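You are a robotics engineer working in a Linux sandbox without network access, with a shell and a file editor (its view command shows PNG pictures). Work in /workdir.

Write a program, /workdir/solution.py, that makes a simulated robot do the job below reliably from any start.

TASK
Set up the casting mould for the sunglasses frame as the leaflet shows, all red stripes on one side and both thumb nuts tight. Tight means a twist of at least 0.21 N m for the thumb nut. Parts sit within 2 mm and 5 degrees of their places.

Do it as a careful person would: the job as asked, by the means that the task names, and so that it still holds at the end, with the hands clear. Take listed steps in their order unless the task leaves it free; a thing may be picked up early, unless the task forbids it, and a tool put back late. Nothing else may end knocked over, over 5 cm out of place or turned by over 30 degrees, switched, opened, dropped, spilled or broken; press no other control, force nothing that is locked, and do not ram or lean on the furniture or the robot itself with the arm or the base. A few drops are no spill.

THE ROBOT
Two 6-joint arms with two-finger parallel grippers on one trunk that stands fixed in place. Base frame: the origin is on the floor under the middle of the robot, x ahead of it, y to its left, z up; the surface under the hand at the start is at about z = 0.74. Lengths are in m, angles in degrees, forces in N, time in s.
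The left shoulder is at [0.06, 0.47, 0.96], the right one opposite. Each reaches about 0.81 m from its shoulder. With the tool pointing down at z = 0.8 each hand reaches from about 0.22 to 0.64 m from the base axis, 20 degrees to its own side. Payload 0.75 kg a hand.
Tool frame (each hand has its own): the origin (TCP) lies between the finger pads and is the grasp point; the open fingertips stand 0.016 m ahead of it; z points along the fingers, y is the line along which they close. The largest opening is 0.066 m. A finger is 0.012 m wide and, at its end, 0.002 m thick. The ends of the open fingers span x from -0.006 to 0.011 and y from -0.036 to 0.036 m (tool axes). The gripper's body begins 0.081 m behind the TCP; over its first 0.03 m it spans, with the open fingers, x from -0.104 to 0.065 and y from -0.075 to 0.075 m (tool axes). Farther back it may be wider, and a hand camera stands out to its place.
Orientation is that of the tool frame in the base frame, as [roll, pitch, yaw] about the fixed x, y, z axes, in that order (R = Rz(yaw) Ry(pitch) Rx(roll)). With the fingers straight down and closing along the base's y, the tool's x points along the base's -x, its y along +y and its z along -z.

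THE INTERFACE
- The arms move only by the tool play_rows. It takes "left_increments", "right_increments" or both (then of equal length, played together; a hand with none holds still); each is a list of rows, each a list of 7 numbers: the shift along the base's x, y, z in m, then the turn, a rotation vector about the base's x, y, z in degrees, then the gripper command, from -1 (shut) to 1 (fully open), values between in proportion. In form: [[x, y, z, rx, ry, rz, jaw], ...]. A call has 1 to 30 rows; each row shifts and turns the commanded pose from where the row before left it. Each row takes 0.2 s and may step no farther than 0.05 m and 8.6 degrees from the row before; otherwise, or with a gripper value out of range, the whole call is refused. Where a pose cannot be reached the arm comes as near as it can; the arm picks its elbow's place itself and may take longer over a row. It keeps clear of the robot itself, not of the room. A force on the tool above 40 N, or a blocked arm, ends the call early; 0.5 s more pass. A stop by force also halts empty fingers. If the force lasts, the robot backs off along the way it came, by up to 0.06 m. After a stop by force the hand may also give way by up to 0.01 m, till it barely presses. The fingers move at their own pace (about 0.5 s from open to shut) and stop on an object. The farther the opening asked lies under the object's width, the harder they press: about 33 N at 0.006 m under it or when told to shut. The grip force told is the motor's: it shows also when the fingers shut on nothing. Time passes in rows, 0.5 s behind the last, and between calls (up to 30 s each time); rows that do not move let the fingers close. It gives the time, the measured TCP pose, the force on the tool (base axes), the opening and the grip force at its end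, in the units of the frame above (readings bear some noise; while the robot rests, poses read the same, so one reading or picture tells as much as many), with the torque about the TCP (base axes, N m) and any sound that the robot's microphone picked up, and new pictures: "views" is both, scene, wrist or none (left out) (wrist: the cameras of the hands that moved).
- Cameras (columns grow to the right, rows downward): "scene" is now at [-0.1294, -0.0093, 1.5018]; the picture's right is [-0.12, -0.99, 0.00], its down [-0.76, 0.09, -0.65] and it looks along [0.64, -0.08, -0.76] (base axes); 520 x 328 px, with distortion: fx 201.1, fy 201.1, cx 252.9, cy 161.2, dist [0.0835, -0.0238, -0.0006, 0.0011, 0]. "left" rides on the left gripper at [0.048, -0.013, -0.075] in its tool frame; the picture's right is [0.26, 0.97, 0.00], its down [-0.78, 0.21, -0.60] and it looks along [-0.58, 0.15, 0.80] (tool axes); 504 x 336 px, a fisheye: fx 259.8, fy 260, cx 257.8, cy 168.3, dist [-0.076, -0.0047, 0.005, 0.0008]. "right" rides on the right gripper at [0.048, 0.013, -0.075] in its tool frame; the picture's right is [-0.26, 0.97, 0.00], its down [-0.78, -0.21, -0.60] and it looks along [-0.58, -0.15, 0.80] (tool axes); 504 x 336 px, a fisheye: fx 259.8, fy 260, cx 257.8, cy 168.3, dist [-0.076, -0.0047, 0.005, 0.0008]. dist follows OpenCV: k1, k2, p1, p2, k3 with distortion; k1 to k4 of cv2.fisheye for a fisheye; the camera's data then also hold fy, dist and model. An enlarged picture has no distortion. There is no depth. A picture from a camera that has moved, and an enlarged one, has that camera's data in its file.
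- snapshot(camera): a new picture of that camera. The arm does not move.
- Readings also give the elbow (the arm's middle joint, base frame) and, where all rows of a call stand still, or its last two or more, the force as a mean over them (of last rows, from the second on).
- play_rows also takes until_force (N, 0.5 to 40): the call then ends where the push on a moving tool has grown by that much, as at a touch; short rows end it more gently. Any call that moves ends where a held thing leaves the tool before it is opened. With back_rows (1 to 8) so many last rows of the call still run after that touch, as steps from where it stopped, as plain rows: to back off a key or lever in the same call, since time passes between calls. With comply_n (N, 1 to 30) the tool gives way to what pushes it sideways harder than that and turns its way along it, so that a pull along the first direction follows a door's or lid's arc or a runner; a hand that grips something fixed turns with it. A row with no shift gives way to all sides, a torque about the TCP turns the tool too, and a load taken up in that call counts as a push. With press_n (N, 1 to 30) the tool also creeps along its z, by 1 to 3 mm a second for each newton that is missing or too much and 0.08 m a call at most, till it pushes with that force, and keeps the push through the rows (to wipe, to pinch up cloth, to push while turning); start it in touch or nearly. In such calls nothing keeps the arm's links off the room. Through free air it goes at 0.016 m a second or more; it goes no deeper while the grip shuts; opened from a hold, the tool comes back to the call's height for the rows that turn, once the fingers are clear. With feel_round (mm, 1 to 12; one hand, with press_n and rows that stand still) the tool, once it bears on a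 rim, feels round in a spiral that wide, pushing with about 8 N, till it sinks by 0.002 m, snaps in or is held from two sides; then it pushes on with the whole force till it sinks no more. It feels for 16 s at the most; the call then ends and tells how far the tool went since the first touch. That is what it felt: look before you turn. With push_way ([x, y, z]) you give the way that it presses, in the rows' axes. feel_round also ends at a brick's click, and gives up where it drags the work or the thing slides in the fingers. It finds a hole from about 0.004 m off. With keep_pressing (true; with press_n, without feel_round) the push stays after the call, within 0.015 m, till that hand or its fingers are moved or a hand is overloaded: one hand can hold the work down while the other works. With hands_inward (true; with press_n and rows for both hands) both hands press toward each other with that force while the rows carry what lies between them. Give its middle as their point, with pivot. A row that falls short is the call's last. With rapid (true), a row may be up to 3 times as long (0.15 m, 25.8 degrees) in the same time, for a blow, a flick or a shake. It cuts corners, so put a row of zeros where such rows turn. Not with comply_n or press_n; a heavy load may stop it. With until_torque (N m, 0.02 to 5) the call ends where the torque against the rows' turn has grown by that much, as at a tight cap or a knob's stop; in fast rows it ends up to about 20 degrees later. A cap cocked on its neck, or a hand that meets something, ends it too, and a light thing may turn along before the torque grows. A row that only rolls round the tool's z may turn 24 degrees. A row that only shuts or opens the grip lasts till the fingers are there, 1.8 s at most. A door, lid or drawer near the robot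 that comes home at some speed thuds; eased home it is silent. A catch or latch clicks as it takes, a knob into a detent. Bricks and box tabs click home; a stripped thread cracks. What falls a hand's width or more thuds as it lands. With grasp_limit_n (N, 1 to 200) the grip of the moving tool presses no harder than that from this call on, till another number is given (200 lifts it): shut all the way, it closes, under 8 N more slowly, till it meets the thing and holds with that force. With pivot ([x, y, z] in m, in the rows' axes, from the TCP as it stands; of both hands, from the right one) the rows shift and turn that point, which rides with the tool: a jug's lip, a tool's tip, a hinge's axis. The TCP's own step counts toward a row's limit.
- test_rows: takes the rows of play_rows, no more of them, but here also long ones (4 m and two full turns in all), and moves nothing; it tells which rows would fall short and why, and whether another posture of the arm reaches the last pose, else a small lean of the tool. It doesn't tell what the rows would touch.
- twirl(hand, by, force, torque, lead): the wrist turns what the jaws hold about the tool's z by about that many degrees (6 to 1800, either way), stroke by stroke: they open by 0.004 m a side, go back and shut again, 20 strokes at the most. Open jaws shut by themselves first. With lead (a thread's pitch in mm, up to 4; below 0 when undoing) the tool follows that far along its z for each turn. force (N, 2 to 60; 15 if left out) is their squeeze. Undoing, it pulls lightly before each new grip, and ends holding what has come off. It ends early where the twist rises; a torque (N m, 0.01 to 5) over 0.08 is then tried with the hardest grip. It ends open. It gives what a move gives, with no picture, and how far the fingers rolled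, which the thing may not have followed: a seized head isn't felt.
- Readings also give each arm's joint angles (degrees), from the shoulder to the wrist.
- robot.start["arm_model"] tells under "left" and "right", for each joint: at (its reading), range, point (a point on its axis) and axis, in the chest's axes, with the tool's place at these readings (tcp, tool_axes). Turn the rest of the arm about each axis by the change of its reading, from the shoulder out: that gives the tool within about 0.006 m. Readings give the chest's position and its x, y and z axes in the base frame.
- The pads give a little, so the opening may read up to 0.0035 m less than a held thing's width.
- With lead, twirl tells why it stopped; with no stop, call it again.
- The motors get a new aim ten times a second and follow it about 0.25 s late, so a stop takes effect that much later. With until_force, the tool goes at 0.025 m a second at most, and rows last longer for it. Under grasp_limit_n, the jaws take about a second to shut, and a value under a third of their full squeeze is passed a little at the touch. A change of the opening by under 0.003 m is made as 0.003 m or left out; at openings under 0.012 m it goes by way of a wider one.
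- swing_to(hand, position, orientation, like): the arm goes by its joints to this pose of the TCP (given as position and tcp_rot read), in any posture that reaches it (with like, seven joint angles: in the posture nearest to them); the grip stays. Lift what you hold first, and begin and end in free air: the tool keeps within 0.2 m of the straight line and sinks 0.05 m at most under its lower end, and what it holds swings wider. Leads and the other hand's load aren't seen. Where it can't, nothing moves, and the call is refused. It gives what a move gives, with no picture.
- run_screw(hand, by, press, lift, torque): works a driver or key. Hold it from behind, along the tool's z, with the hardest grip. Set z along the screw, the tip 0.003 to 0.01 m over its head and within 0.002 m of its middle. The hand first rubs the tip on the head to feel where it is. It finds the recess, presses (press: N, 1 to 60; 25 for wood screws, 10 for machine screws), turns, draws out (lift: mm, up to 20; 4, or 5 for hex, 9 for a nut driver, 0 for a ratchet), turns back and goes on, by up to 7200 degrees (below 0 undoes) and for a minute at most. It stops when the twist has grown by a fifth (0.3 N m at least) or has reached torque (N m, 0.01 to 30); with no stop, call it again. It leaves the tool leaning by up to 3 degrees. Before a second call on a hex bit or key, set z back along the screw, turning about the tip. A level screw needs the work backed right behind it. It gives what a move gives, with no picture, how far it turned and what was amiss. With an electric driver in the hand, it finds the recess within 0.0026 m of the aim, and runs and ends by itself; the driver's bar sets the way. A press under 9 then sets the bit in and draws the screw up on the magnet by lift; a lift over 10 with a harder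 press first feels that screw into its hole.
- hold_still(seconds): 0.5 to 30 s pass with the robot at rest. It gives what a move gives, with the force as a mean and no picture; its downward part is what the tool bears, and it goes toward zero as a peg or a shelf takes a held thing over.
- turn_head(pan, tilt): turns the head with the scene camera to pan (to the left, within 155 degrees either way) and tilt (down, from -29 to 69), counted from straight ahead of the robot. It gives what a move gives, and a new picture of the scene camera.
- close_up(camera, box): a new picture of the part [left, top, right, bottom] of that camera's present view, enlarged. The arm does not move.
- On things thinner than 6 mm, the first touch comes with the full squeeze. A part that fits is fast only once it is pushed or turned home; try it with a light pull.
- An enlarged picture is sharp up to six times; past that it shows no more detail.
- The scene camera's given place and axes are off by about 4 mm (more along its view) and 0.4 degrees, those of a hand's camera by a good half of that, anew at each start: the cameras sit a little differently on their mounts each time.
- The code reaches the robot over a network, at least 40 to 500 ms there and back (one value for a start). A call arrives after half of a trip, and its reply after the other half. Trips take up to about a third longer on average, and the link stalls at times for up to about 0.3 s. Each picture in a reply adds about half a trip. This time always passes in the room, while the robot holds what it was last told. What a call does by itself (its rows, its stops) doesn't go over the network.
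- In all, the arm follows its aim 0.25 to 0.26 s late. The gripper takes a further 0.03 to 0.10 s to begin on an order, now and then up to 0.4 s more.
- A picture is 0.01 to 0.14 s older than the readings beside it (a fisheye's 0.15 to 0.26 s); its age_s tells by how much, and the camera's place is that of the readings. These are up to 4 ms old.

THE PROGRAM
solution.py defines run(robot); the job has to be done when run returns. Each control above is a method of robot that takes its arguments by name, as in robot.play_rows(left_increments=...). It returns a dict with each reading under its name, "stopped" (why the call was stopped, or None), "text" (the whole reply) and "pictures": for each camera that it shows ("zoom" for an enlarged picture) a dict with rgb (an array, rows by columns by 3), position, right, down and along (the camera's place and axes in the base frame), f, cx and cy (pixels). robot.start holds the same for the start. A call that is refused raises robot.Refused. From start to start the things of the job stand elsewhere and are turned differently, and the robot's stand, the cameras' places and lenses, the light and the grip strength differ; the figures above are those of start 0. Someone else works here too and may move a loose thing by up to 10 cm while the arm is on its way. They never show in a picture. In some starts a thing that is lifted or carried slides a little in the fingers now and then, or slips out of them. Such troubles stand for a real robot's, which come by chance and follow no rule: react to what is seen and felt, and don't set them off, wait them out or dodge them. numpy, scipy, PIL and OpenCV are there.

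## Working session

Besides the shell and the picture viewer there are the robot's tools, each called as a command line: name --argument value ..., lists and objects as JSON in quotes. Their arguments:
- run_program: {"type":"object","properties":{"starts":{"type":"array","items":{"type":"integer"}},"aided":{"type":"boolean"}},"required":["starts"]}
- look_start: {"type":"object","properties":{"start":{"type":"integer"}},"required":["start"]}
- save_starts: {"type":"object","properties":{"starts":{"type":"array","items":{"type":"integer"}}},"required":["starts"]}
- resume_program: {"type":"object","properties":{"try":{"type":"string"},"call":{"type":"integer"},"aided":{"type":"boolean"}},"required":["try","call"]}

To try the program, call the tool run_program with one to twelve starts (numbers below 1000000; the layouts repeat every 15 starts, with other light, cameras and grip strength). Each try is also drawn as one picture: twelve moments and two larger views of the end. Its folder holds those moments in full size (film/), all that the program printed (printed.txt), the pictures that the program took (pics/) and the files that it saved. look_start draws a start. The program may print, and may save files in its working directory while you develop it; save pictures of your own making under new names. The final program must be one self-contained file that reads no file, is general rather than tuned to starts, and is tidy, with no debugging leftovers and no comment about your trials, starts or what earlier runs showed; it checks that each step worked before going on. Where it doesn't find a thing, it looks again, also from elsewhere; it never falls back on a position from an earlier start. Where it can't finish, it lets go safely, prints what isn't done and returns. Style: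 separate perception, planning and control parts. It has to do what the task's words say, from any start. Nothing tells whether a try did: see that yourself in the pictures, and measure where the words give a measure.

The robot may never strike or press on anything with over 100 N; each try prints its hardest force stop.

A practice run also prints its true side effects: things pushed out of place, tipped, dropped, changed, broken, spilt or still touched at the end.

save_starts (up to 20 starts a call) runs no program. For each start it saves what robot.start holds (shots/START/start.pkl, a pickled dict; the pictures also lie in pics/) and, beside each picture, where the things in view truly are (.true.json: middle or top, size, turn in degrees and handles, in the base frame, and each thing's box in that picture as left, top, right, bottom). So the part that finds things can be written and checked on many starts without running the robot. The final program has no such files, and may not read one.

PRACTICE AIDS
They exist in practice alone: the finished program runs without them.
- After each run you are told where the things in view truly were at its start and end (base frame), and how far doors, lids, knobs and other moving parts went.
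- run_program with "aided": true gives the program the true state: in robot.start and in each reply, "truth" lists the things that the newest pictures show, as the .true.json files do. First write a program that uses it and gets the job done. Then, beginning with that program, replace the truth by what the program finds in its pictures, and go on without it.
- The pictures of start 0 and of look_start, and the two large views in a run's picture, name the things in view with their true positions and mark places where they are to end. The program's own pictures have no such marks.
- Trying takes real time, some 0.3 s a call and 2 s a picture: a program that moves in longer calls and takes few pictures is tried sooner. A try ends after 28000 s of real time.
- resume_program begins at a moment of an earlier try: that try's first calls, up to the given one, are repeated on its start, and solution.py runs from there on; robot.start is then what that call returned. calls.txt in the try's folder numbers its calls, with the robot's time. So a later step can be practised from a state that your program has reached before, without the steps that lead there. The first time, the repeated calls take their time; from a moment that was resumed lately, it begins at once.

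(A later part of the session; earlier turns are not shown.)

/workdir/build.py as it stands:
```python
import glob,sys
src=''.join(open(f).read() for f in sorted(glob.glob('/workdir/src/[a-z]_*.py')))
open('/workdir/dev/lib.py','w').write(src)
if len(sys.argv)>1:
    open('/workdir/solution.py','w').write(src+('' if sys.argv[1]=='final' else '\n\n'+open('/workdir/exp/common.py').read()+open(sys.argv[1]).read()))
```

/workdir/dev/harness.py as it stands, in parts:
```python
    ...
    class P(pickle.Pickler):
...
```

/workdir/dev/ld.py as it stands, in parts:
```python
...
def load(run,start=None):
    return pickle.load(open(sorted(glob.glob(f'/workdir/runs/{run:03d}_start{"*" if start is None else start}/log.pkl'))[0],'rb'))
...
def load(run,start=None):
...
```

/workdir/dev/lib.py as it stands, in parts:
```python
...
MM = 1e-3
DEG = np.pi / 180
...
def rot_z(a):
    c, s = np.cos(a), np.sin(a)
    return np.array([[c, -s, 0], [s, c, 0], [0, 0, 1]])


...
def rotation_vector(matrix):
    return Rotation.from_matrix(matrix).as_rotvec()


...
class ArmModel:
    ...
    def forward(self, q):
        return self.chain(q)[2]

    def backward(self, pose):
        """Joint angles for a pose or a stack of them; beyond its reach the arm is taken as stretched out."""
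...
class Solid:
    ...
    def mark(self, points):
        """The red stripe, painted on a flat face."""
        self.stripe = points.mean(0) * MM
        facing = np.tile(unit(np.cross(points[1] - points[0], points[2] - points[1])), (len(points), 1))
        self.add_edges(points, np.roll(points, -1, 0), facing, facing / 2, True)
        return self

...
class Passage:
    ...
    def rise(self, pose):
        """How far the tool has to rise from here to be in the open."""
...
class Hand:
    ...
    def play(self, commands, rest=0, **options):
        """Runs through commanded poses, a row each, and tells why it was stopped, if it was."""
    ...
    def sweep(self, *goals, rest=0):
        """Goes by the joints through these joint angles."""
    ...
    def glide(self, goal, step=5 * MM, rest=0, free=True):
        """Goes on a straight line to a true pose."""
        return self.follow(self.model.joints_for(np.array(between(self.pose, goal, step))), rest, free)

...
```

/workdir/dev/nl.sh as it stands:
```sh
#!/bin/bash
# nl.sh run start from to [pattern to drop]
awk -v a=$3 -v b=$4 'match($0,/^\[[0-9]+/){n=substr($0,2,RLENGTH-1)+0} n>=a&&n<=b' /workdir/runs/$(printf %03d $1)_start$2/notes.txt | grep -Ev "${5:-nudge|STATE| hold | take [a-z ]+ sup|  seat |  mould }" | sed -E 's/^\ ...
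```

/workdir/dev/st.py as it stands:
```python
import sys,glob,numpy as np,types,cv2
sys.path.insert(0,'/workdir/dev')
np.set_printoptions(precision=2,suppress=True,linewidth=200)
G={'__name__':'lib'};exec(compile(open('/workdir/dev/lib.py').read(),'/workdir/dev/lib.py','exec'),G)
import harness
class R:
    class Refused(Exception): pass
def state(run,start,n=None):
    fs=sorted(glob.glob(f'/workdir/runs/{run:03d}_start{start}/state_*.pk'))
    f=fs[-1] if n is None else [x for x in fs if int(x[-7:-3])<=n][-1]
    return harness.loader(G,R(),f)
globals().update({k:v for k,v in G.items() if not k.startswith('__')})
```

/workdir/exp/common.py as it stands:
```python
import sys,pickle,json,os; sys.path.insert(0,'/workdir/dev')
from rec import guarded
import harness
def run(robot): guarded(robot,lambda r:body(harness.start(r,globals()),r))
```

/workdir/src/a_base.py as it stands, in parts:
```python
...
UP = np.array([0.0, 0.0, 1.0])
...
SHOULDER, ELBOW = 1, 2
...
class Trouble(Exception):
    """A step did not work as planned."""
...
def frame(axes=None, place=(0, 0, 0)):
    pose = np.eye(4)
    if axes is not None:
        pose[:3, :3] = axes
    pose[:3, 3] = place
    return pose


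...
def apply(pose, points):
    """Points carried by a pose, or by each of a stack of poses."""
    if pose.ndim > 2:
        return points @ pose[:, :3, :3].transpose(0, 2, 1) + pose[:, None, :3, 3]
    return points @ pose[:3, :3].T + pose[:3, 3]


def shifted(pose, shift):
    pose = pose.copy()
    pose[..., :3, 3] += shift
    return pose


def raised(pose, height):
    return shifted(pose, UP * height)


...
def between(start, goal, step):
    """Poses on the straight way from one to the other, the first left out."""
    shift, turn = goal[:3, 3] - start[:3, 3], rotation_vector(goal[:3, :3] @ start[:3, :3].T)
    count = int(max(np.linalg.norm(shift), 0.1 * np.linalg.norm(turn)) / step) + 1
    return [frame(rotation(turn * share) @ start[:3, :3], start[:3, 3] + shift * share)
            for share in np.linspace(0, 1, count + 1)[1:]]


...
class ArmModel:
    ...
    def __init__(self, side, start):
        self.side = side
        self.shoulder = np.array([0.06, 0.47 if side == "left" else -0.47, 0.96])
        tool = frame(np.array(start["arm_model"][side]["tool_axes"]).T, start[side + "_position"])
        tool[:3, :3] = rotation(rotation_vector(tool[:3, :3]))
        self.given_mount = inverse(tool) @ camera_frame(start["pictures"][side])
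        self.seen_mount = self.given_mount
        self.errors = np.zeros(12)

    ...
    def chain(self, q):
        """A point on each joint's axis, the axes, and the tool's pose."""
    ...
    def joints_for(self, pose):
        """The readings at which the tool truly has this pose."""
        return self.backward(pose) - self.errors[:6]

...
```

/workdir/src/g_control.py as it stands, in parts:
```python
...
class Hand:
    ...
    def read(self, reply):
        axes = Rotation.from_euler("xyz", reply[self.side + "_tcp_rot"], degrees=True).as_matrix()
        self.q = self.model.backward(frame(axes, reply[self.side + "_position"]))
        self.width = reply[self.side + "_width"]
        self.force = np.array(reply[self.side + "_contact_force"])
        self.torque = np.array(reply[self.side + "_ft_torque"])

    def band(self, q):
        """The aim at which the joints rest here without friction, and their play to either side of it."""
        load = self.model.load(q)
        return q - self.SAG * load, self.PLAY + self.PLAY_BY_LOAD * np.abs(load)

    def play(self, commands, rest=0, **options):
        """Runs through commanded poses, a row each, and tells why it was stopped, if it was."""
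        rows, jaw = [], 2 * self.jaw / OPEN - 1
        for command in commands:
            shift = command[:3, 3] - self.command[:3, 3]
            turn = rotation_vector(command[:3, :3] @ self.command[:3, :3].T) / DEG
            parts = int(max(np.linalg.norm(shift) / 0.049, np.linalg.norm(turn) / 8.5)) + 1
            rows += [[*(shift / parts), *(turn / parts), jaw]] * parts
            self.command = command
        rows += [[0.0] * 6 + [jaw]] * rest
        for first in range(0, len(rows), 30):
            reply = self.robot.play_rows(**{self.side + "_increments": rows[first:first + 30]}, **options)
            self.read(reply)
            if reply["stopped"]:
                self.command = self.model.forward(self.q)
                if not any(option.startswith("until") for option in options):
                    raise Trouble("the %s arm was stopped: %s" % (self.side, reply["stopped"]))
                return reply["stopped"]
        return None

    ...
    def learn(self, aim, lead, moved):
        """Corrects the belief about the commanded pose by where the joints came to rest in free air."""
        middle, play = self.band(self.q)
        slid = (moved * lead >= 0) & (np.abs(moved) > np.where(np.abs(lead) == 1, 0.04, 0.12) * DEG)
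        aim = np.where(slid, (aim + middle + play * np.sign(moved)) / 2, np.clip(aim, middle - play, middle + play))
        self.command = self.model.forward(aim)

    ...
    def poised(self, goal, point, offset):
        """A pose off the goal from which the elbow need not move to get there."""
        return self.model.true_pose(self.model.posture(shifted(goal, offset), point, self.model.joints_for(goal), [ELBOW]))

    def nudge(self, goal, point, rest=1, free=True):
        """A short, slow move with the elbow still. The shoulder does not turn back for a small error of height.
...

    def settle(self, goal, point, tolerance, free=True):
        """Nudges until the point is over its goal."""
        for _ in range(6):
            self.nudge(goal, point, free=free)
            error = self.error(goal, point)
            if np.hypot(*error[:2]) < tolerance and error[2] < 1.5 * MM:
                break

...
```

```bash
cd /workdir && cat > exp/w.py <<'E'
def body(J,r):
    h=J.hands['left'];h.sweep(np.array([-15,-30,120,0,90,-14])*DEG)
    h=J.hands['right'];M=h.model
    q=np.array([46,25,74,-47,48,-95])*DEG
    def row(rot,dz):
        a=M.backward(h.command);a[3]+=rot*DEG;g=M.forward(a);g[:3,3]-=[0,0,dz*MM];return g
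    for mode,seq in enumerate([[[(0,1)]],[[(.15,1)]],[[(.15,.5),(0,.5)]],[[(.15,.5)],[(0,.5)]],[[(.02,1)]],[[(.15,0),(0,.1),(0,.1)]],[[(.5,1)]],[[(.03,.2)]*5]]):
        r.tag='';h.sweep(q-np.array([0,4,0,0,0,0])*DEG);h.glide(M.forward(q),rest=2);r.tag='m%d'%mode
        for k in range(22):
            for call in seq:
                c0=h.command;P=[]
                for a in call: P.append(row(*a));h.command=P[-1]
                h.command=c0;h.play(P,1);r.mark(aim=M.backward(h.command),cmd=h.command,pose=h.pose)
E
python3 build.py exp/w.py
```

```text
(no output)
```

run_program --starts '[3]'

```text
start 3: the program ran to its end; ended at 287 s after 215 calls; force stops 0; side effects: none; picture: runs/023_start3/film.png
truly, at the start (base frame, m): cavity plate middle [0.506, 0.233, 0.766], turned -91.0 degrees; cover plate middle [0.603, 0.232, 0.765], turned -91.0 degrees; clamp bar middle [0.683, 0.231, 0.763], turned -91.0 degrees; blue lens core middle [0.474, -0.376, 0.763], turned 35.0 degrees; yellow lens core middle [0.462, -0.251, 0.763], turned -90.0 degrees; nose core middle [0.498, -0.409, 0.763], turned -137.0 degrees; hinge insert middle [0.493, -0.19, 0.751], turned -125.0 degrees; core pin middle [0.502, -0.458, 0.754], turned -30.0 degrees; thick washer middle [0.576, -0.233, 0.761], turned -90.0 degrees; vent riser middle [0.696, -0.193, 0.762], turned -26.0 degrees; hinge insert middle [0.519, -0.264, 0.756], turned -90.0 degrees; core pin middle [0.713, -0.242, 0.754], turned 163.0 degrees; thick washer middle [0.576, -0.289, 0.761], turned -90.0 degrees; vent riser middle [0.553, -0.457, 0.762], turned -153.0 degrees; pouring funnel middle [0.642, -0.325, 0.767], turned -90.0 degrees; thumb nut middle [0.554, -0.35, 0.759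], turned 36.0 degrees
truly, at the end (base frame, m): cavity plate middle [0.506, 0.233, 0.766], turned -91.0 degrees; cover plate middle [0.603, 0.232, 0.765], turned -91.0 degrees; clamp bar middle [0.683, 0.231, 0.763], turned -91.0 degrees; blue lens core middle [0.474, -0.376, 0.763], turned 35.0 degrees; yellow lens core middle [0.462, -0.251, 0.763], turned -90.0 degrees; nose core middle [0.498, -0.409, 0.763], turned -137.0 degrees; vent riser middle [0.696, -0.193, 0.762], turned -26.0 degrees; core pin middle [0.713, -0.242, 0.754], turned 163.0 degrees; thick washer middle [0.576, -0.289, 0.761], turned -90.0 degrees; vent riser middle [0.553, -0.457, 0.762], turned -153.0 degrees; pouring funnel middle [0.642, -0.325, 0.767], turned -90.0 degrees; thumb nut middle [0.554, -0.35, 0.759], turned 36.0 degrees; thumb nut middle [0.599, -0.436, 0.759], turned -11.0 degrees; bolster plate middle [0.629, -0.045, 0.775], turned -90.0 degrees; right mould parts board middle [0.554, -0.325, 0.751], turned -90.0 degrees; mould leaflet middle [0.874, -0.108, 0.873], turned -82.0 degrees
```

```bash
cd /workdir/dev && cat > k6.py <<'E'
from st import *
from ld import load
A=load(23,3)
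np.set_printoptions(precision=2,suppress=True,linewidth=200)
for m in range(8):
    L=[e for e in A if e['tag']=='m%d'%m and 'aim' in e]
    Q=np.array([np.delete(e['r']['right_joint angles'],2)-e['aim']/DEG for e in L])[2:]
    D=np.array([rot_z(-46*DEG)@(e['pose'][:3,3]-e['cmd'][:3,3])/MM for e in L])[2:]
    for sl in ([slice(0,None,2),slice(1,None,2)] if m==3 else [slice(None)]):
        print(m,'diff sd q',np.diff(Q,axis=0)[sl].std(0),'xyz',np.diff(D,axis=0)[sl].std(0),'sd',D.std(0))
    print('    j4',np.round((Q[:,3]-Q[:,3].mean())*10).astype(int))
E
python3 k6.py | sed -E 's/ +/ /g'
```

```text
0 diff sd q [0. 0.07 0.11 0.1 0.12 0.15] xyz [0.31 0.19 0.74] sd [0.37 0.15 0.81]
 j4 [-1 0 1 0 1 0 1 0 1 0 1 0 0 -1 -2 -1 0 -1 0 2]
1 diff sd q [0.03 0.08 0.15 0.27 0.09 0.17] xyz [0.32 0.46 1.09] sd [0.53 0.92 0.84]
 j4 [-3 3 3 1 -2 -3 1 -3 -4 3 2 1 -1 -3 0 0 -1 2 2 2]
2 diff sd q [0.03 0.06 0.17 0.28 0.15 0.35] xyz [0.37 0.47 0.81] sd [0.3 0.51 0.59]
 j4 [-3 -3 4 3 1 0 -4 -4 -1 2 2 1 0 -3 -3 3 3 2 1 -2]
3 diff sd q [0.02 0.04 0.08 0.04 0.05 0.07] xyz [0.17 0.15 0.35] sd [0.48 0.39 0.84]
3 diff sd q [0.03 0.04 0.12 0.25 0.16 0.21] xyz [0.33 0.41 0.76] sd [0.48 0.39 0.84]
 j4 [ 0 1 -1 -1 -3 -4 2 4 3 3 3 3 2 3 1 1 -2 -2 -3 -2 -4 -3 -3 -3 2 3 1 2 0 0 -1 0 -1 0 -2 -2 1 2 1 2 -1 -1]
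4 diff sd q [0.03 0.05 0.11 0.07 0.07 0.09] xyz [0.31 0.23 0.7 ] sd [0.32 0.37 1.11]
 j4 [ 1 1 1 1 0 -1 0 1 0 1 0 0 0 0 0 -1 -2 -2 -2 -2]
5 diff sd q [0.03 0.04 0.06 0.25 0.05 0.17] xyz [0.12 0.42 0.57] sd [0.29 0.35 0.79]
 j4 [ 0 -2 -3 -4 3 2 1 -1 -2 -2 -1 -1 -3 3 3 1 0 1 3 2]
6 diff sd q [0.02 0.04 0.13 0.19 0.14 0.2 ] xyz [0.32 0.3 0.91] sd [0.31 0.35 0.86]
 j4 [ 3 -1 0 0 -1 2 -2 -2 0 -1 0 0 1 1 2 -1 1 1 -1 -3]
7 diff sd q [0.04 0.06 0.12 0.25 0.23 0.15] xyz [0.51 0.36 0.89] sd [0.48 1.48 1.19]
 j4 [ 4 3 2 2 1 1 1 -1 -2 -2 -5 4 3 2 0 -2 -3 0 -3 -4]
```

```bash
cd /workdir/dev && cat > k7.py <<'E'
from st import *
from ld import load
np.set_printoptions(precision=1,suppress=True,linewidth=200)
J=state(19,3,219);M=J.models['right']
def show(L):
    last=None
    for e in L:
        q=np.delete(e['r']['right_joint angles'],2)*DEG;R=M.forward(q)[:3,:3];C=M.forward(e['aim'])[:3,:3]
        if last is not None:
            d=rotation_vector(R@last[0].T)/DEG;c=rotation_vector(C@last[1].T)/DEG;eu=lambda R:Rotation.from_matrix(R).as_euler('xyz',degrees=True)
            if np.linalg.norm(d)>.22: print(L.index(e),'|d| %.2f'%np.linalg.norm(d),'rotvec',d,'euler',eu(R)-eu(last[0]),'cmd',c.round(2).tolist())
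        last=R,C
class E(dict):
    __eq__=lambda s,o:s is o
A=[E(e) for e in load(23,3)];show([e for e in A if e['tag']=='m5' and 'aim' in e])
A=[E(e) for e in load(20,3)]
for t in('j5','j4','pm'): print(t);show([e for e in A if e['tag']==t and 'aim' in e])
E
python3 k7.py | sed -E 's/ +/ /g'
```

```text
4 |d| 0.25 rotvec [ 0.2 0. -0.1] euler [ 0.3 0.1 -0.3] cmd [0.1, 0.11, -0.02]
6 |d| 0.78 rotvec [ 0.5 0.6 -0. ] euler [ 0.1 0.8 -0.1] cmd [0.1, 0.11, -0.02]
11 |d| 0.37 rotvec [ 0.3 0.1 -0.2] euler [ 0.3 0.2 -0.4] cmd [0.1, 0.11, -0.02]
12 |d| 0.32 rotvec [-0.1 0.1 0.3] euler [-0.2 0.1 0.4] cmd [0.1, 0.11, -0.02]
15 |d| 0.52 rotvec [0.2 0.5 0.1] euler [-0.1 0.5 0.2] cmd [0.1, 0.11, -0.02]
19 |d| 0.22 rotvec [ 0.1 0.2 -0. ] euler [-0.1 0.2 0. ] cmd [0.1, 0.11, -0.02]
20 |d| 0.32 rotvec [ 0.3 0.1 -0. ] euler [ 0.2 0.3 -0.2] cmd [0.1, 0.11, -0.02]
j5
4 |d| 0.28 rotvec [ 0.3 -0.1 0. ] euler [ 0.4 0.1 -0.3] cmd [0.08, 0.0, -0.06]
8 |d| 0.51 rotvec [ 0.3 0.1 -0.4] euler [ 0.4 0.2 -0.7] cmd [0.08, 0.0, -0.06]
14 |d| 0.82 rotvec [ 0.4 -0.3 -0.7] euler [ 0.7 -0. -1.2] cmd [0.08, 0.0, -0.06]
17 |d| 0.37 rotvec [-0. 0.2 0.3] euler [-0.2 0.1 0.5] cmd [-0.08, -0.0, 0.06]
22 |d| 0.51 rotvec [-0.4 -0.3 0. ] euler [-0.3 -0.5 0.2] cmd [-0.08, -0.0, 0.06]
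23 |d| 0.30 rotvec [0.1 0.1 0.3] euler [0. 0.1 0.2] cmd [-0.08, -0.0, 0.06]
28 |d| 0.41 rotvec [-0.3 -0.3 -0. ] euler [-0.1 -0.4 0.1] cmd [-0.08, -0.0, 0.06]
31 |d| 0.48 rotvec [-0.3 0.1 0.3] euler [-0.5 -0.1 0.7] cmd [-0.08, -0.0, 0.06]
j4
6 |d| 0.80 rotvec [-0.3 0.6 -0.5] euler [-0.8 0.3 0.1] cmd [-0.05, 0.05, -0.07]
12 |d| 0.63 rotvec [-0.5 0.2 -0.4] euler [-0.7 -0.1 0.1] cmd [-0.05, 0.05, -0.07]
20 |d| 0.40 rotvec [-0.1 0.1 0.4] euler [-0.2 0.1 0.5] cmd [0.05, -0.05, 0.07]
24 |d| 0.80 rotvec [ 0.5 -0.4 0.4] euler [ 1. -0.1 -0.3] cmd [0.05, -0.05, 0.07]
31 |d| 0.37 rotvec [ 0.2 -0.2 0.1] euler [ 0.5 -0.1 -0.2] cmd [0.05, -0.05, 0.07]
pm
1 |d| 0.36 rotvec [ 0. -0.3 0.2] euler [ 0.2 -0.2 0.1] cmd [0.32, -0.27, 0.43]
2 |d| 0.61 rotvec [-0.4 0.2 -0.4] euler [-0.7 -0. 0.1] cmd [-0.32, 0.27, -0.43]
3 |d| 0.52 rotvec [ 0.4 -0.3 0.2] euler [ 0.7 -0.1 -0.3] cmd [0.32, -0.27, 0.43]
4 |d| 0.22 rotvec [-0.2 0.1 -0.1] euler [-0.3 -0. 0.2] cmd [-0.32, 0.27, -0.43]
9 |d| 0.45 rotvec [ 0.1 -0.3 0.3] euler [ 0.3 -0.2 0.1] cmd [0.32, -0.27, 0.43]
10 |d| 0.34 rotvec [ 0.1 0.1 -0.3] euler [ 0.1 0.1 -0.4] cmd [-0.32, 0.27, -0.43]
11 |d| 0.44 rotvec [-0.2 0.3 0.2] euler [-0.5 0.1 0.6] cmd [0.32, -0.27, 0.43]
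```

```bash
cd /workdir
dev/nl.sh 19 3 600 770 "STATE|genexpr|nudge|sight_mould" | cut -c1-130; ls runs/019_start3/dbg_0[67]* runs/019_start3/dbg_08*
```

```text
609 near [0.59 -1.39 -0.05] [0.4 -0.4 -0.06]
610 sink [0.77 -1.07 9.98] [0.45 -0.52 -0.2]
611 bear 0.7 3 [0.36 -0.06 9.62] [0.67 -0.52 -0.15]
612 bear 1.3 3 [-0.35 -0.73 9.73] [0.35 -0.27 -0.21]
613 bear 0.7 8 [-0.72 -0.96 9.56] [0.04 -0.23 0.04]
614 bear 2 3 [-1.42 -1.82 8.85] [0.15 0.02 -0.02]
615 bear 2.8 3 [-2.23 0.9 9.02] [0.39 -0.19 -0.06]
616 bear 0.7 14 [-2.53 -0.26 6.97] [0.24 -0.03 0.08]
617 sink [0.85 1.21 6.62] [0.6 -0.68 0.05]
618 bear 0.7 3 [0.13 -1.68 5.26] [0.07 -0.14 -0.11]
619 bear 1.3 3 [0.31 -2.12 0.86] [0.04 -0.22 -0.35]
620 home [0.33 -1.37 0.53] [0.27 -0.43 -0.4]
625 fit measure mm [0. 0. 0.] deg [0. 0. 0.] sup 0.00 n 0
625 seat guide pin side 0.0 high 0.0..0.0 sup 0.00
625 TRUTH guide p [585 -193 751] core pi [460 -82 760] guide p [504 27 769] core pi [475 -14 760]
625 TROUBLE the guide pin is not to be seen in its place
629 step 8 guide pin
629 plan guide pin right cost 1.37 w6 final True lean 30>30 q [45. 57. 56. 14. 40. 153.] end [504. 30. 758.]
632 fit take mm [-0. -0.8 -0.35] deg [0. -0. -0.7] sup 0.67 n 173
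638 pinch [-0.46 -0.69 -0.34] [-0.05 -0.03 -0.05]
642 carry 8 guide pin
642 replan guide pin right cost 1.32 w6 final True lean 30>30 q [45. 56. 57. 13. 39. 153.] end [504. 30. 758.]
653 near [1.23 2.4 10.02] [0.04 0.01 0.06]
654 sink [0.59 -1.04 9.74] [-0.81 0.79 -0.05]
655 bear 0.7 3 [-0.56 -3.47 2.76] [-1.43 1.37 -0.21]
656 sink [0.06 -1.54 2.7] [-1.28 1.2 -0.06]
657 bear 0.6 4 [-0.21 -1.97 2.27] [-1.34 1.32 -0.01]
658 bear 0.6 9 [-0.89 -1.79 0.64] [-1.35 1.53 -0.12]
659 home [0.19 -0.48 0.63] [-1.23 1.08 -0.1]
664 fit measure mm [0.12 -0.38 2.36] deg [3.95 -0.12 0.03] sup 0.61 n 170
664 seat guide pin side 1.9 high 2.1..2.6 sup 0.61
664 TRUTH guide p [504 27 790] core pi [460 -82 760] guide p [504 27 769] core pi [475 -14 760]
664 step 9 guide pin
679 plan guide pin right cost 0.92 w6 final True lean 30>30 q [53. 58. 54. -24. 88. -51.] end [429. -122. 758.]
683 fit take mm [0. -0.38 0.12] deg [-0.11 -0.03 0.32] sup 0.76 n 173
698 pinch [-1.34 -0.32 -0.63] [-0.53 0.46 0.33]
702 carry 9 guide pin
702 replan guide pin right cost 0.82 w6 final True lean 29>29 q [54. 52. 65. -27. 77. -61.] end [429. -122. 758.]
711 near [-0.16 0.23 3.36] [-0.1 -0.1 -0.03]
712 sink [0.71 0.7 10.46] [0.01 -0.25 0.07]
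713 bear 0.7 3 [0.69 0.64 10.5] [-0.26 -0.22 0.58]
714 bear 1.3 3 [0.68 0.07 10.42] [-0.4 -0.21 0.53]
715 bear 0.7 8 [1.02 0.1 10.32] [-0.34 -0.28 0.58]
716 bear 2 3 [0.64 -0.38 10.12] [-0.34 -0.28 0.68]
717 bear 2.8 3 [1.93 0.51 9.78] [0.08 -0.52 0.6]
718 bear 0.7 14 [0.1 -1.34 0.62] [-0.18 0.17 0.45]
719 home [0.41 -0.36 0.34] [0.01 -0.24 0.27]
724 fit measure mm [-0.04 -0.18 0.56] deg [-1.93 -0.42 0.16] sup 0.77 n 122
724 seat guide pin side 0.6 high 0.4..0.7 sup 0.77
724 TRUTH guide p [430 -123 769] core pi [460 -82 760] guide p [504 28 769] core pi [475 -14 760]
724 step 10 cover plate
724 plan cover plate left cost 1.82 w60 final True lean 40>40 q [-41. 64. 46. -41. 56. -98.] end [467. -46. 768.]
728 fit take mm [3.65 -0.56 -0.19] deg [0.48 0.26 -0.33] sup 0.78 n 3746
735 pinch [-0.04 -0.28 -1.3] [-0.03 0.36 -0.2]
739 carry 10 cover plate
739 replan cover plate left cost 1.64 w60 final True lean 40>40 q [-41. 65. 44. -41. 58. -98.] end [467. -46. 768.]
750 near [0.16 -0.19 4.04] [-0.39 -0.13 0.17]
751 sink [-0.31 0.87 38.43] [-0.02 -0.31 0.05]
752 sink [0.14 0.42 33.25] [-0.03 -0.32 -0.24]
753 sink [0.35 0.56 28.48] [-0.12 -0.29 -0.13]
754 sink [0.54 0.33 21.43] [0.11 -0.19 -0.15]
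755 sink [-0.44 0.03 16.34] [0.23 0.26 0.07]
756 sink [-0.17 -0.02 13.5] [-0.01 0.16 0.01]
757 sink [0.02 -0.22 11.19] [-0. 0.16 0.11]
758 sink [0.13 -0.37 9.92] [-0.16 -0.05 -0.09]
759 bear 0.7 3 [-0.37 0.2 8.75] [-0.14 0.43 0.33]
760 sink [0.1 -0.3 8.49] [-0.43 0.1 0.16]
761 bear 0.7 3 [0.74 -1. 8.29] [-0.47 -0.05 0.19]
762 bear 1.3 3 [-0.06 -0.6 8.09] [-0.45 0.03 0.23]
763 bear 0.7 8 [0.13 -0.7 7.89] [-0.43 0.1 0.26]
764 bear 2 3 [-0.26 -0.52 8.09] [0.02 0.23 0.15]
765 bear 2.8 3 [-0.92 0.36 7.83] [-0.01 0.56 0.2]
766 bear 0.7 14 [-1.08 0.58 7.8] [0.06 0.38 0.23]
767 home [-0.46 0.36 7.62] [-0.12 0.1 -0.01]
767 TROUBLE the cover plate does not go into its place
770 carry 10 cover plate
770 replan cover plate left cost 1.63 w60 final True lean 40>40 q [-41. 65. 44. -41. 57. -98.] end [468. -46. 768.]
runs/019_start3/dbg_0602_<genexpr>.jpg
runs/019_start3/dbg_0602_sight_mould.jpg
runs/019_start3/dbg_0625_measure.jpg
runs/019_start3/dbg_0625_sight_mould.jpg
runs/019_start3/dbg_0632_take.jpg
runs/019_start3/dbg_0642_<genexpr>.jpg
runs/019_start3/dbg_0646_<genexpr>.jpg
runs/019_start3/dbg_0646_sight_mould.jpg
runs/019_start3/dbg_0664_measure.jpg
runs/019_start3/dbg_0664_sight_mould.jpg
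runs/019_start3/dbg_0683_take.jpg
runs/019_start3/dbg_0702_<genexpr>.jpg
runs/019_start3/dbg_0707_<genexpr>.jpg
runs/019_start3/dbg_0707_sight_mould.jpg
runs/019_start3/dbg_0724_measure.jpg
runs/019_start3/dbg_0724_sight_mould.jpg
runs/019_start3/dbg_0728_take.jpg
runs/019_start3/dbg_0739_<genexpr>.jpg
runs/019_start3/dbg_0743_<genexpr>.jpg
runs/019_start3/dbg_0743_sight_mould.jpg
runs/019_start3/dbg_0774_<genexpr>.jpg
runs/019_start3/dbg_0774_sight_mould.jpg
runs/019_start3/dbg_0818_<genexpr>.jpg
runs/019_start3/dbg_0818_sight_mould.jpg
```

```bash
cd /workdir
cd dev && cat > k8.py <<'E'
from st import *
from ld import load
J=state(19,3,219);L=[e for e in load(19,3) if e['name']=='play_rows']
for s,sg in(('right',1),('left',-1)):
    M=J.models[s];D=[];P=[]
    for e in L:
        r=e['r'];q=np.delete(r[s+'_joint angles'],2)*DEG*[sg,1,1,sg,1,sg];F=M.forward(q)
        D.append(rotation_vector(F[:3,:3].T@Rotation.from_euler('xyz',r[s+'_tcp_rot'],degrees=True).as_matrix())/DEG);P.append(rot_z(-q[0])@(F[:3,3]-r[s+'_position'])/MM)
    print(s,np.mean(D,0),np.std(D,0),np.mean(P,0),np.std(P,0))
E
python3 k8.py
cd .. && python3 - <<'E'
import re
p='src/g_control.py';s=open(p).read()
s=s.replace('''        axes = Rotation.from_euler("xyz", reply[self.side + "_tcp_rot"], degrees=True).as_matrix()
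        self.q = self.model.backward(frame(axes, reply[self.side + "_position"]))
''','''        joints = np.delete(reply[self.side + "_joint angles"], 2) * DEG * self.model.mirror
        self.q = self.model.backward(frame(self.model.forward(joints)[:3, :3], reply[self.side + "_position"]))
''')
s=s.replace('''            if reply["stopped"]:
                self.command = self.model.forward(self.q)
                if not any(option.startswith("until") for option in options):
                    raise Trouble("the %s arm was stopped: %s" % (self.side, reply["stopped"]))
                return reply["stopped"]
''','''            if reply["stopped"] or "out of reach" in reply["text"]:
                self.command = self.model.forward(self.q)
                if not (reply["stopped"] and "until_torque" in options):
                    raise Trouble("the %s arm was stopped: %s" % (self.side, reply["stopped"] or "out of reach"))
                return reply["stopped"]
''')
s=s.replace('''    def settle(self''','''    def trim(self, goal, point, tolerance=np.inf):
        """A short move that shifts the command without turning it, which the motors follow more finely.

        It is left out if it can't bring the point this near its goal; tells whether it was made.
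        """
        points, axes, tool = self.model.chain(self.q)
        levers, error = np.cross(axes, apply(tool, point) - points), self.error(goal, point)[:3]
        rates = np.linalg.inv(np.c_[levers, axes])[:3]
        steps = np.mgrid[-0.6:0.6:49j, -0.2:1.4:25j, -0.8:0.8:41j].reshape(3, -1).T * DEG
        shifts = steps @ np.linalg.inv(rates[:, :3])
        middle, play = self.band(self.q)
        leads = np.clip(self.model.backward(self.command) - middle, -play, play) + shifts @ rates
        moves = leads - np.clip(leads, -play, play)
        misses = error + moves @ levers
        best = (misses ** 2 @ [1, 1, 0.2] + moves[:, ELBOW] ** 2 * 0.02 + steps ** 2 @ [3e-4, 1e-4, 6e-4]).argmin()
        if np.hypot(*misses[best, :2]) > tolerance:
            return False
        start = self.q
        self.play(between(self.command, shifted(self.command, shifts[best]), 2 * MM), 1)
        self.learn(self.model.backward(self.command), np.clip(leads[best] / play, -1, 1), self.q - start)
        return True

    def settle(self''')
open(p,'w').write(s)
p='src/a_base.py';s=open(p).read()
s=s.replace('''        self.shoulder = np.array([0.06, 0.47 if side == "left" else -0.47, 0.96])
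''','''        self.shoulder = np.array([0.06, 0.47 if side == "left" else -0.47, 0.96])
        self.mirror = np.array([-1, 1, 1, -1, 1, -1]) if side == "left" else np.ones(6)
''')
open(p,'w').write(s)
E
cat > exp/w.py <<'E'
def body(J,r):
    h=J.hands['left'];h.sweep(np.array([-15,-30,120,0,90,-14])*DEG)
    h=J.hands['right'];M=h.model;rs=np.random.default_rng(int(r.start['right_position'][0]*1e4));tip=np.array([4,0,30])*MM
    def lat(g): return np.hypot(*h.error(g,tip)[:2])
    for q in ([46,36,84,0,58,25],[56,46,70,-47,44,-95],[45,50,57,14,42,140]):
        home=M.forward(np.array(q)*DEG)
        for k in range(21):
            mode=k%3;r.tag='';g=shifted(home,rs.uniform(-4,4,3)*MM)
            h.sweep(M.joints_for(h.poised(g,tip,26*MM*UP))+np.array([0,-3,0,0,0,0])*DEG,M.joints_for(h.poised(g,tip,26*MM*UP)));h.nudge(raised(g,15*MM),tip,rest=4);n0=r.n
            if mode==0:
                h.nudge(raised(g,8*MM),tip);h.settle(raised(g,3.5*MM),tip,.4*MM);e0=h.error(g,tip);h.nudge(raised(g,-1*MM),tip)
            if mode==1:
                h.nudge(raised(g,9*MM),tip)
                for i in range(8):
                    if lat(g)<(.3+.06*i)*MM: break
                    h.nudge(raised(g,6*MM),tip)
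                e0=h.error(g,tip);h.trim(raised(g,2.5*MM),tip);h.trim(raised(g,-1*MM),tip)
            if mode==2:
                h.nudge(raised(g,9*MM),tip);h.trim(raised(g,5*MM),tip)
                for i in range(8):
                    if lat(g)<(.25+.05*i)*MM and h.error(g,tip)[2]<4*MM: break
                    h.trim(raised(g,2.5*MM),tip,.3*MM) or h.nudge(raised(g,3.5*MM),tip)
                e0=h.error(g,tip);h.trim(raised(g,-1*MM),tip)
            R=rot_z(-h.q[0]);r.mark(mode=mode,e0=R@e0[:3]/MM,e1=R@h.error(g,tip)[:3]/MM,calls=r.n-n0)
E
python3 build.py exp/w.py
```

```text
right [ 0.003 -0.045  0.054] [0.042 0.047 0.051] [ 0.319 -0.002 -0.428] [0.214 0.3   0.375]
left [ 0.03  -0.047 -0.027] [0.055 0.049 0.05 ] [ 0.302  0.057 -0.162] [0.186 0.262 0.4  ]
```

run_program --starts '[3,12]'

```text
start 3: the program ran to its end; ended at 890 s after 546 calls; force stops 0; side effects: none; picture: runs/024_start3/film.png
truly, at the start (base frame, m): cavity plate middle [0.506, 0.233, 0.766], turned -91.0 degrees; cover plate middle [0.603, 0.232, 0.765], turned -91.0 degrees; clamp bar middle [0.683, 0.231, 0.763], turned -91.0 degrees; blue lens core middle [0.474, -0.376, 0.763], turned 35.0 degrees; yellow lens core middle [0.462, -0.251, 0.763], turned -90.0 degrees; nose core middle [0.498, -0.409, 0.763], turned -137.0 degrees; hinge insert middle [0.493, -0.19, 0.751], turned -125.0 degrees; core pin middle [0.502, -0.458, 0.754], turned -30.0 degrees; thick washer middle [0.576, -0.233, 0.761], turned -90.0 degrees; vent riser middle [0.696, -0.193, 0.762], turned -26.0 degrees; hinge insert middle [0.519, -0.264, 0.756], turned -90.0 degrees; core pin middle [0.713, -0.242, 0.754], turned 163.0 degrees; thick washer middle [0.576,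 -0.289, 0.761], turned -90.0 degrees; vent riser middle [0.553, -0.457, 0.762], turned -153.0 degrees; pouring funnel middle [0.642, -0.325, 0.767], turned -90.0 degrees; thumb nut middle [0.554, -0.35, 0.759], turned 36.0 degrees
truly, at the end (base frame, m): cavity plate middle [0.506, 0.233, 0.766], turned -91.0 degrees; cover plate middle [0.603, 0.232, 0.765], turned -91.0 degrees; clamp bar middle [0.683, 0.231, 0.763], turned -91.0 degrees; blue lens core middle [0.474, -0.376, 0.763], turned 35.0 degrees; yellow lens core middle [0.462, -0.251, 0.763], turned -90.0 degrees; hinge insert middle [0.493, -0.19, 0.751], turned -125.0 degrees; thick washer middle [0.576, -0.233, 0.761], turned -90.0 degrees; hinge insert middle [0.519, -0.264, 0.756], turned -90.0 degrees; thick washer middle [0.576, -0.289, 0.761], turned -90.0 degrees; thumb nut middle [0.554, -0.35, 0.759], turned 36.0 degrees; bolster plate middle [0.629, -0.045, 0.775], turned -90.0 degrees; left mould parts board middle [0.591, 0.232, 0.749], turned -91.0 degrees; right mould parts board middle [0.554, -0.325, 0.751], turned -90.0 degrees; mould leaflet middle [0.874, -0.108, 0.873], turned -82.0 degrees

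start 12: the program ran to its end; ended at 956 s after 561 calls; force stops 0; side effects: none; picture: runs/024_start12/film.png
truly, at the start (base frame, m): cavity plate middle [0.504, 0.232, 0.766], turned -101.0 degrees; cover plate middle [0.599, 0.212, 0.765], turned -101.0 degrees; clamp bar middle [0.678, 0.197, 0.763], turned -101.0 degrees; blue lens core middle [0.457, -0.449, 0.763], turned -90.0 degrees; yellow lens core middle [0.462, -0.315, 0.763], turned -176.0 degrees; nose core middle [0.501, -0.228, 0.75], turned 140.0 degrees; vent riser middle [0.637, -0.297, 0.767], turned -90.0 degrees; thick washer middle [0.571, -0.339, 0.761], turned -90.0 degrees; vent riser middle [0.681, -0.499, 0.762], turned 101.0 degrees; pouring funnel middle [0.557, -0.524, 0.752], turned -6.0 degrees; thumb nut middle [0.633, -0.456, 0.759], turned -110.0 degrees; thumb nut middle [0.413, -0.389, 0.75], turned 91.0 degrees; bolster plate middle [0.579, -0.095, 0.775], turned -90.0 degrees; right mould parts board middle [0.549, -0.375, 0.751], turned -90.0 degrees; left mould parts board middle [0.588, 0.215, 0.749], turned -101.0 degrees
truly, at the end (base frame, m): cavity plate middle [0.504, 0.232, 0.766], turned -101.0 degrees; cover plate middle [0.599, 0.212, 0.765], turned -101.0 degrees; clamp bar middle [0.678, 0.197, 0.763], turned -101.0 degrees; blue lens core middle [0.457, -0.449, 0.763], turned -90.0 degrees; yellow lens core middle [0.462, -0.315, 0.763], turned -176.0 degrees; nose core middle [0.501, -0.228, 0.75], turned 140.0 degrees; vent riser middle [0.637, -0.297, 0.767], turned -90.0 degrees; hinge insert middle [0.581, -0.242, 0.751], turned -127.0 degrees; thumb nut middle [0.413, -0.389, 0.75], turned 91.0 degrees; bolster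 plate middle [0.579, -0.095, 0.775], turned -90.0 degrees; left mould parts board middle [0.588, 0.215, 0.749], turned -101.0 degrees; mould leaflet middle [0.883, -0.007, 0.873], turned -83.0 degrees; right mould parts board middle [0.549, -0.375, 0.751], turned -90.0 degrees
```

```bash
cd /workdir/dev && cat > k9.py <<'E'
from st import *
from ld import load
run=int(sys.argv[1]);N=int(sys.argv[2])
L=[[e for e in load(run,s) if 'mode' in e] for s in map(int,sys.argv[3:])]
for p in range(3):
  for m in sorted({e['mode'] for e in L[0]}):
    E=[e for l in L for e in l[N*p:N*p+N] if e['mode']==m]
    if E:
        a,b=np.array([e['e0'] for e in E]),np.array([e['e1'] for e in E])
        print(p,m,'calls %.1f'%np.mean([e['calls'] for e in E]),'before',a.mean(0),a.std(0),'after',b.mean(0),b.std(0),'rms %.2f max %.2f'%(np.sqrt((b[:,:2]**2).sum(1).mean()),np.hypot(*b[:,:2].T).max()))
E
python3 k9.py 24 21 3 12 | sed -E 's/ +/ /g'; grep -h FAIL ../runs/024*/notes.txt
```

```text
0 0 calls 5.6 before [0.162 0.053 2.561] [0.264 0.243 0.828] after [ 0.08 -0.005 -0.748] [0.714 0.671 1.101] rms 0.98 max 1.66
0 1 calls 6.6 before [-0.123 -0.093 5.52 ] [0.308 0.359 1.73 ] after [ 0.872 -0.088 -0.015] [0.705 0.354 1.025] rms 1.18 max 2.39
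0 2 calls 7.4 before [-0.012 -0.004 2.014] [0.216 0.292 0.752] after [0.222 0.181 0.229] [0.631 0.468 1.543] rms 0.84 max 1.83
1 0 calls 6.1 before [0.026 0.1 2.453] [0.242 0.309 0.923] after [ 0.115 -0.063 -1.136] [0.77 0.485 1.959] rms 0.92 max 1.68
1 1 calls 6.0 before [0.049 0.024 5.226] [0.183 0.141 1.553] after [-0.279 -0.198 -0.535] [0.815 0.611 2.297] rms 1.07 max 2.15
1 2 calls 7.4 before [-0.127 0.022 1.957] [0.27 0.438 0.981] after [-0.183 -0.123 -0.523] [0.757 0.44 1.553] rms 0.90 max 1.57
2 0 calls 6.6 before [ 0.173 -0.182 2.845] [0.402 0.446 1.021] after [ 0.003 0.045 -1.318] [0.724 0.572 1.852] rms 0.92 max 1.32
2 1 calls 7.1 before [-0.14 -0.071 4.744] [0.238 0.348 1.426] after [ 0.303 0.057 -0.196] [1.399 0.433 2.673] rms 1.50 max 4.22
2 2 calls 7.8 before [-0.034 -0.071 1.844] [0.398 0.338 0.906] after [ 0.232 -0.185 0.26 ] [0.354 0.352 1.774] rms 0.58 max 0.90
```

```bash
cd /workdir
dev/nl.sh 19 3 93 182 "STATE|genexpr" | cut -c1-130 | grep -v "nudge z4\|nudge z3"; cd dev; python3 -c "
from ld import *
L=load(19,3)
for k in list(range(116,124))+list(range(160,176)):
    r=L[k]['r'];print(k,[x[:5] for x in L[k]['kw']],r['time'],*[(np.round(np.array(r[s+'_position'])*1e3,1).tolist(),np.round(r[s+'_contact_force']).astype(int).tolist(),r[s+'_width']) for s in('right','left')])"
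```

```text
93 nudge z21.0 err [0.96 0.12 0.82] [-0.18 -0.07 -0.13] dq [0.15 0.38 -0.17] F [-18. -13. 4.] w18.0
93 pinch [0.71 0.66 0.82] [-0.18 -0.07 -0.13]
93 stud left cost 1.82 w8 final True lean 40>40 q [-33. 53. 71. -48. 54. -77.] end [467. 55. 754.]
96 fit sight_mould mm [0.54 -0.84 -0.21] deg [-0.2 0.21 -0.14] sup 0.76 n 956
102 nudge z26.5 err [-0.01 -0.22 2.21] [-0.27 -0.5 -0.09] dq [-0.01 0.01 0.7] F [1. -2. 5.] w18.0
103 nudge z26.5 err [1.82 -0.88 3.84] [-0.88 -0.42 -0.02] dq [0.06 0.11 -0.51] F [-18. 16. 6.] w18.0
104 nudge z26.5 err [0.03 0.06 0.42] [-0.16 -0.11 -0.01] dq [-0. 0.32 -0.21] F [-13. 12. 5.] w18.0
105 nudge z24.0 err [-1.02 0.43 -1.31] [0.05 0.03 0.13] dq [-0.01 0.38 -0.01] F [-10. 10. 5.] w18.0
105 pinch [-0.47 1. -1.31] [0.05 0.03 0.13]
123 STOPPED play_rows stopped in row 4 (left hand): the held thing left the tool; the commanded pose is now the measured one
123 TROUBLE the left arm was stopped: stopped in row 4 (left hand): the held thing left the tool; the commanded pose is now the me
125 stud right cost 0.95 w8 final True lean 30>30 q [50. 56. 60. -29. 78. -62.] end [468. -140. 754.]
127 fit sight_mould mm [-0.6 3.26 0.02] deg [0.38 -0.01 -0.93] sup 0.19 n 994
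127 TROUBLE the mould is not where it was
137 fit search_mould mm [26.6 -5.23 -0.14] deg [0. -0.01 4.7] sup 0.25 n 1586
138 fit search_mould mm [2.32 -0.97 -0.41] deg [-0.04 -0.02 0.27] sup 0.82 n 1727
139 fit search_mould mm [13.57 -24.61 0.38] deg [-0.23 0.13 -0.33] sup 0.59 n 1617
139 stud right cost 0.61 w8 final True lean 5>5 q [40. 49. 69. -0. 68. -10.] end [448. -141. 754.]
141 fit sight_mould mm [-1.12 0.16 -0.74] deg [-0.1 -0.1 0.01] sup 0.82 n 555
147 nudge z29.0 err [0.82 0.33 1.27] [0.12 -0.12 0.15] dq [0.02 0.92 0.27] F [1. 1. 4.] w17.6
148 nudge z23.5 err [0.01 0.16 -0.07] [-0.19 -0.17 0.15] dq [0.09 0.54 0.29] F [-3. -2. 5.] w17.6
149 nudge z21.0 err [1.28 0.03 1.17] [0.08 -0.31 0.14] dq [-0.07 0.19 -0.1] F [-4. -3. 3.] w17.6
149 pinch [1.06 0.72 1.17] [0.08 -0.31 0.14]
149 stud left cost 0.99 w8 final True lean 30>30 q [-40. 47. 79. -30. 32. -123.] end [486. 49. 754.]
151 fit sight_mould mm [0.94 -0.35 -0.25] deg [-0.14 0.23 -0.07] sup 0.78 n 1268
154 nudge z29.0 err [0.11 -0.01 0.58] [-0.48 -0.31 0.28] dq [0.13 1.18 -0.02] F [-12. 8. 4.] w18.0
155 nudge z23.5 err [0.24 0.33 2.19] [-0.49 -0.31 0.19] dq [0.05 0.46 -0.12] F [-7. 6. 5.] w18.0
156 nudge z23.5 err [0.54 0.2 -1.05] [-0.23 -0.36 -0.12] dq [-0.03 0.52 -0.46] F [-18. 13. 4.] w18.0
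157 nudge z21.0 err [-0.66 0.09 -1.49] [-0.1 -0.18 -0.06] dq [-0.02 0.15 0.23] F [4. -3. 4.] w18.0
157 pinch [-0.48 0.47 -1.49] [-0.1 -0.18 -0.06]
182 fit sight_mould mm [-0.66 0.57 0.16] deg [0.09 0.07 -0.67] sup 0.80 n 587
182 pulled [470.86 -44.95] -102.0914171513824
182 step 0 core pin
182 plan core pin right cost 0.60 w8 final True lean 0>0 q [44. 54. 57. 0. 70. -141.] end [464. -79. 746.]
116 ['right'] 253.7 ([558.6, -140.0, 769.5], [2, -1, -9], 0.0076) ([570.9, 54.7, 772.4], [11, -10, -9], 0.0076)
117 ['left_'] 255.5 ([556.5, -138.4, 769.6], [2, 2, -7], 0.0076) ([564.0, 57.1, 772.3], [16, -14, -9], 0.0076)
118 ['right'] 257.4 ([548.8, -138.3, 769.5], [-11, -12, 1], 0.0076) ([562.6, 55.7, 772.4], [9, -7, -8], 0.0076)
119 ['left_'] 259.9 ([548.1, -137.4, 769.7], [-9, -8, 2], 0.0077) ([553.4, 58.0, 772.1], [16, -11, -9], 0.0077)
120 ['right'] 261.7 ([537.8, -137.2, 769.9], [3, -1, -8], 0.0077) ([551.3, 57.1, 772.2], [10, -11, -7], 0.0077)
121 ['left_'] 264.8 ([537.0, -136.6, 770.1], [3, 3, -8], 0.0077) ([550.8, 58.1, 772.1], [8, -5, 2], 0.0076)
122 ['right'] 267.0 ([525.7, -136.4, 770.7], [-7, -8, -8], 0.0077) ([548.9, 56.5, 771.7], [6, -3, 3], 0.0076)
123 ['left_'] 268.9 ([525.4, -136.9, 771.0], [-10, -11, -1], 0.0077) ([549.2, 48.7, 784.1], [0, -1, 0], 0.0)
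160 ['right'] 346.3 ([525.6, -148.4, 774.2], [13, 8, -8], 0.0076) ([565.9, 53.5, 769.8], [-7, 6, 4], 0.0077)
161 ['left_'] 348.2 ([524.3, -146.9, 774.2], [14, 9, -7], 0.0076) ([559.8, 56.4, 769.7], [20, -13, -9], 0.0077)
162 ['right'] 351.6 ([517.2, -148.9, 774.4], [22, 14, -8], 0.0077) ([556.1, 53.4, 770.0], [15, -12, -10], 0.0077)
163 ['left_'] 353.3 ([515.0, -147.7, 774.5], [17, 11, -9], 0.0076) ([548.8, 55.8, 769.8], [21, -13, -9], 0.0077)
164 ['right'] 356.8 ([507.5, -148.0, 774.5], [17, 10, -8], 0.0077) ([545.2, 53.6, 769.8], [11, -9, -9], 0.0077)
165 ['left_'] 358.4 ([505.8, -146.6, 774.5], [14, 9, -7], 0.0077) ([538.8, 56.2, 769.7], [19, -13, -10], 0.0077)
166 ['right'] 362.0 ([496.5, -145.9, 774.9], [12, 7, -7], 0.0077) ([534.9, 53.5, 770.0], [11, -9, -9], 0.0077)
167 ['left_'] 364.0 ([495.2, -145.0, 774.8], [15, 11, -6], 0.0077) ([526.9, 56.2, 769.9], [19, -14, -9], 0.0076)
168 ['right'] 367.5 ([486.8, -144.2, 775.3], [22, 15, -5], 0.0077) ([523.4, 53.6, 769.9], [11, -10, -10], 0.0077)
169 ['left_'] 369.1 ([485.2, -143.5, 775.2], [17, 12, -6], 0.0077) ([516.6, 55.9, 769.8], [17, -12, -10], 0.0076)
170 ['right'] 372.6 ([475.0, -141.8, 775.3], [14, 10, -9], 0.0077) ([513.3, 54.2, 769.9], [14, -10, -9], 0.0076)
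171 ['left_'] 374.2 ([473.1, -140.6, 775.3], [12, 9, -7], 0.0077) ([505.5, 57.1, 770.1], [13, -8, -9], 0.0076)
172 ['right'] 377.5 ([465.3, -140.2, 775.4], [19, 15, -5], 0.0077) ([501.9, 55.6, 770.2], [14, -10, -10], 0.0076)
173 ['left_'] 379.2 ([463.8, -139.7, 775.3], [15, 11, -6], 0.0077) ([494.3, 57.9, 769.9], [17, -11, -10], 0.0076)
174 ['right'] 382.6 ([455.0, -140.4, 775.4], [20, 13, -6], 0.0077) ([490.7, 55.2, 770.2], [8, -8, -10], 0.0076)
175 ['left_'] 384.3 ([452.5, -139.3, 775.4], [14, 11, -5], 0.0077) ([485.3, 57.4, 770.0], [12, -8, -11], 0.0077)
```

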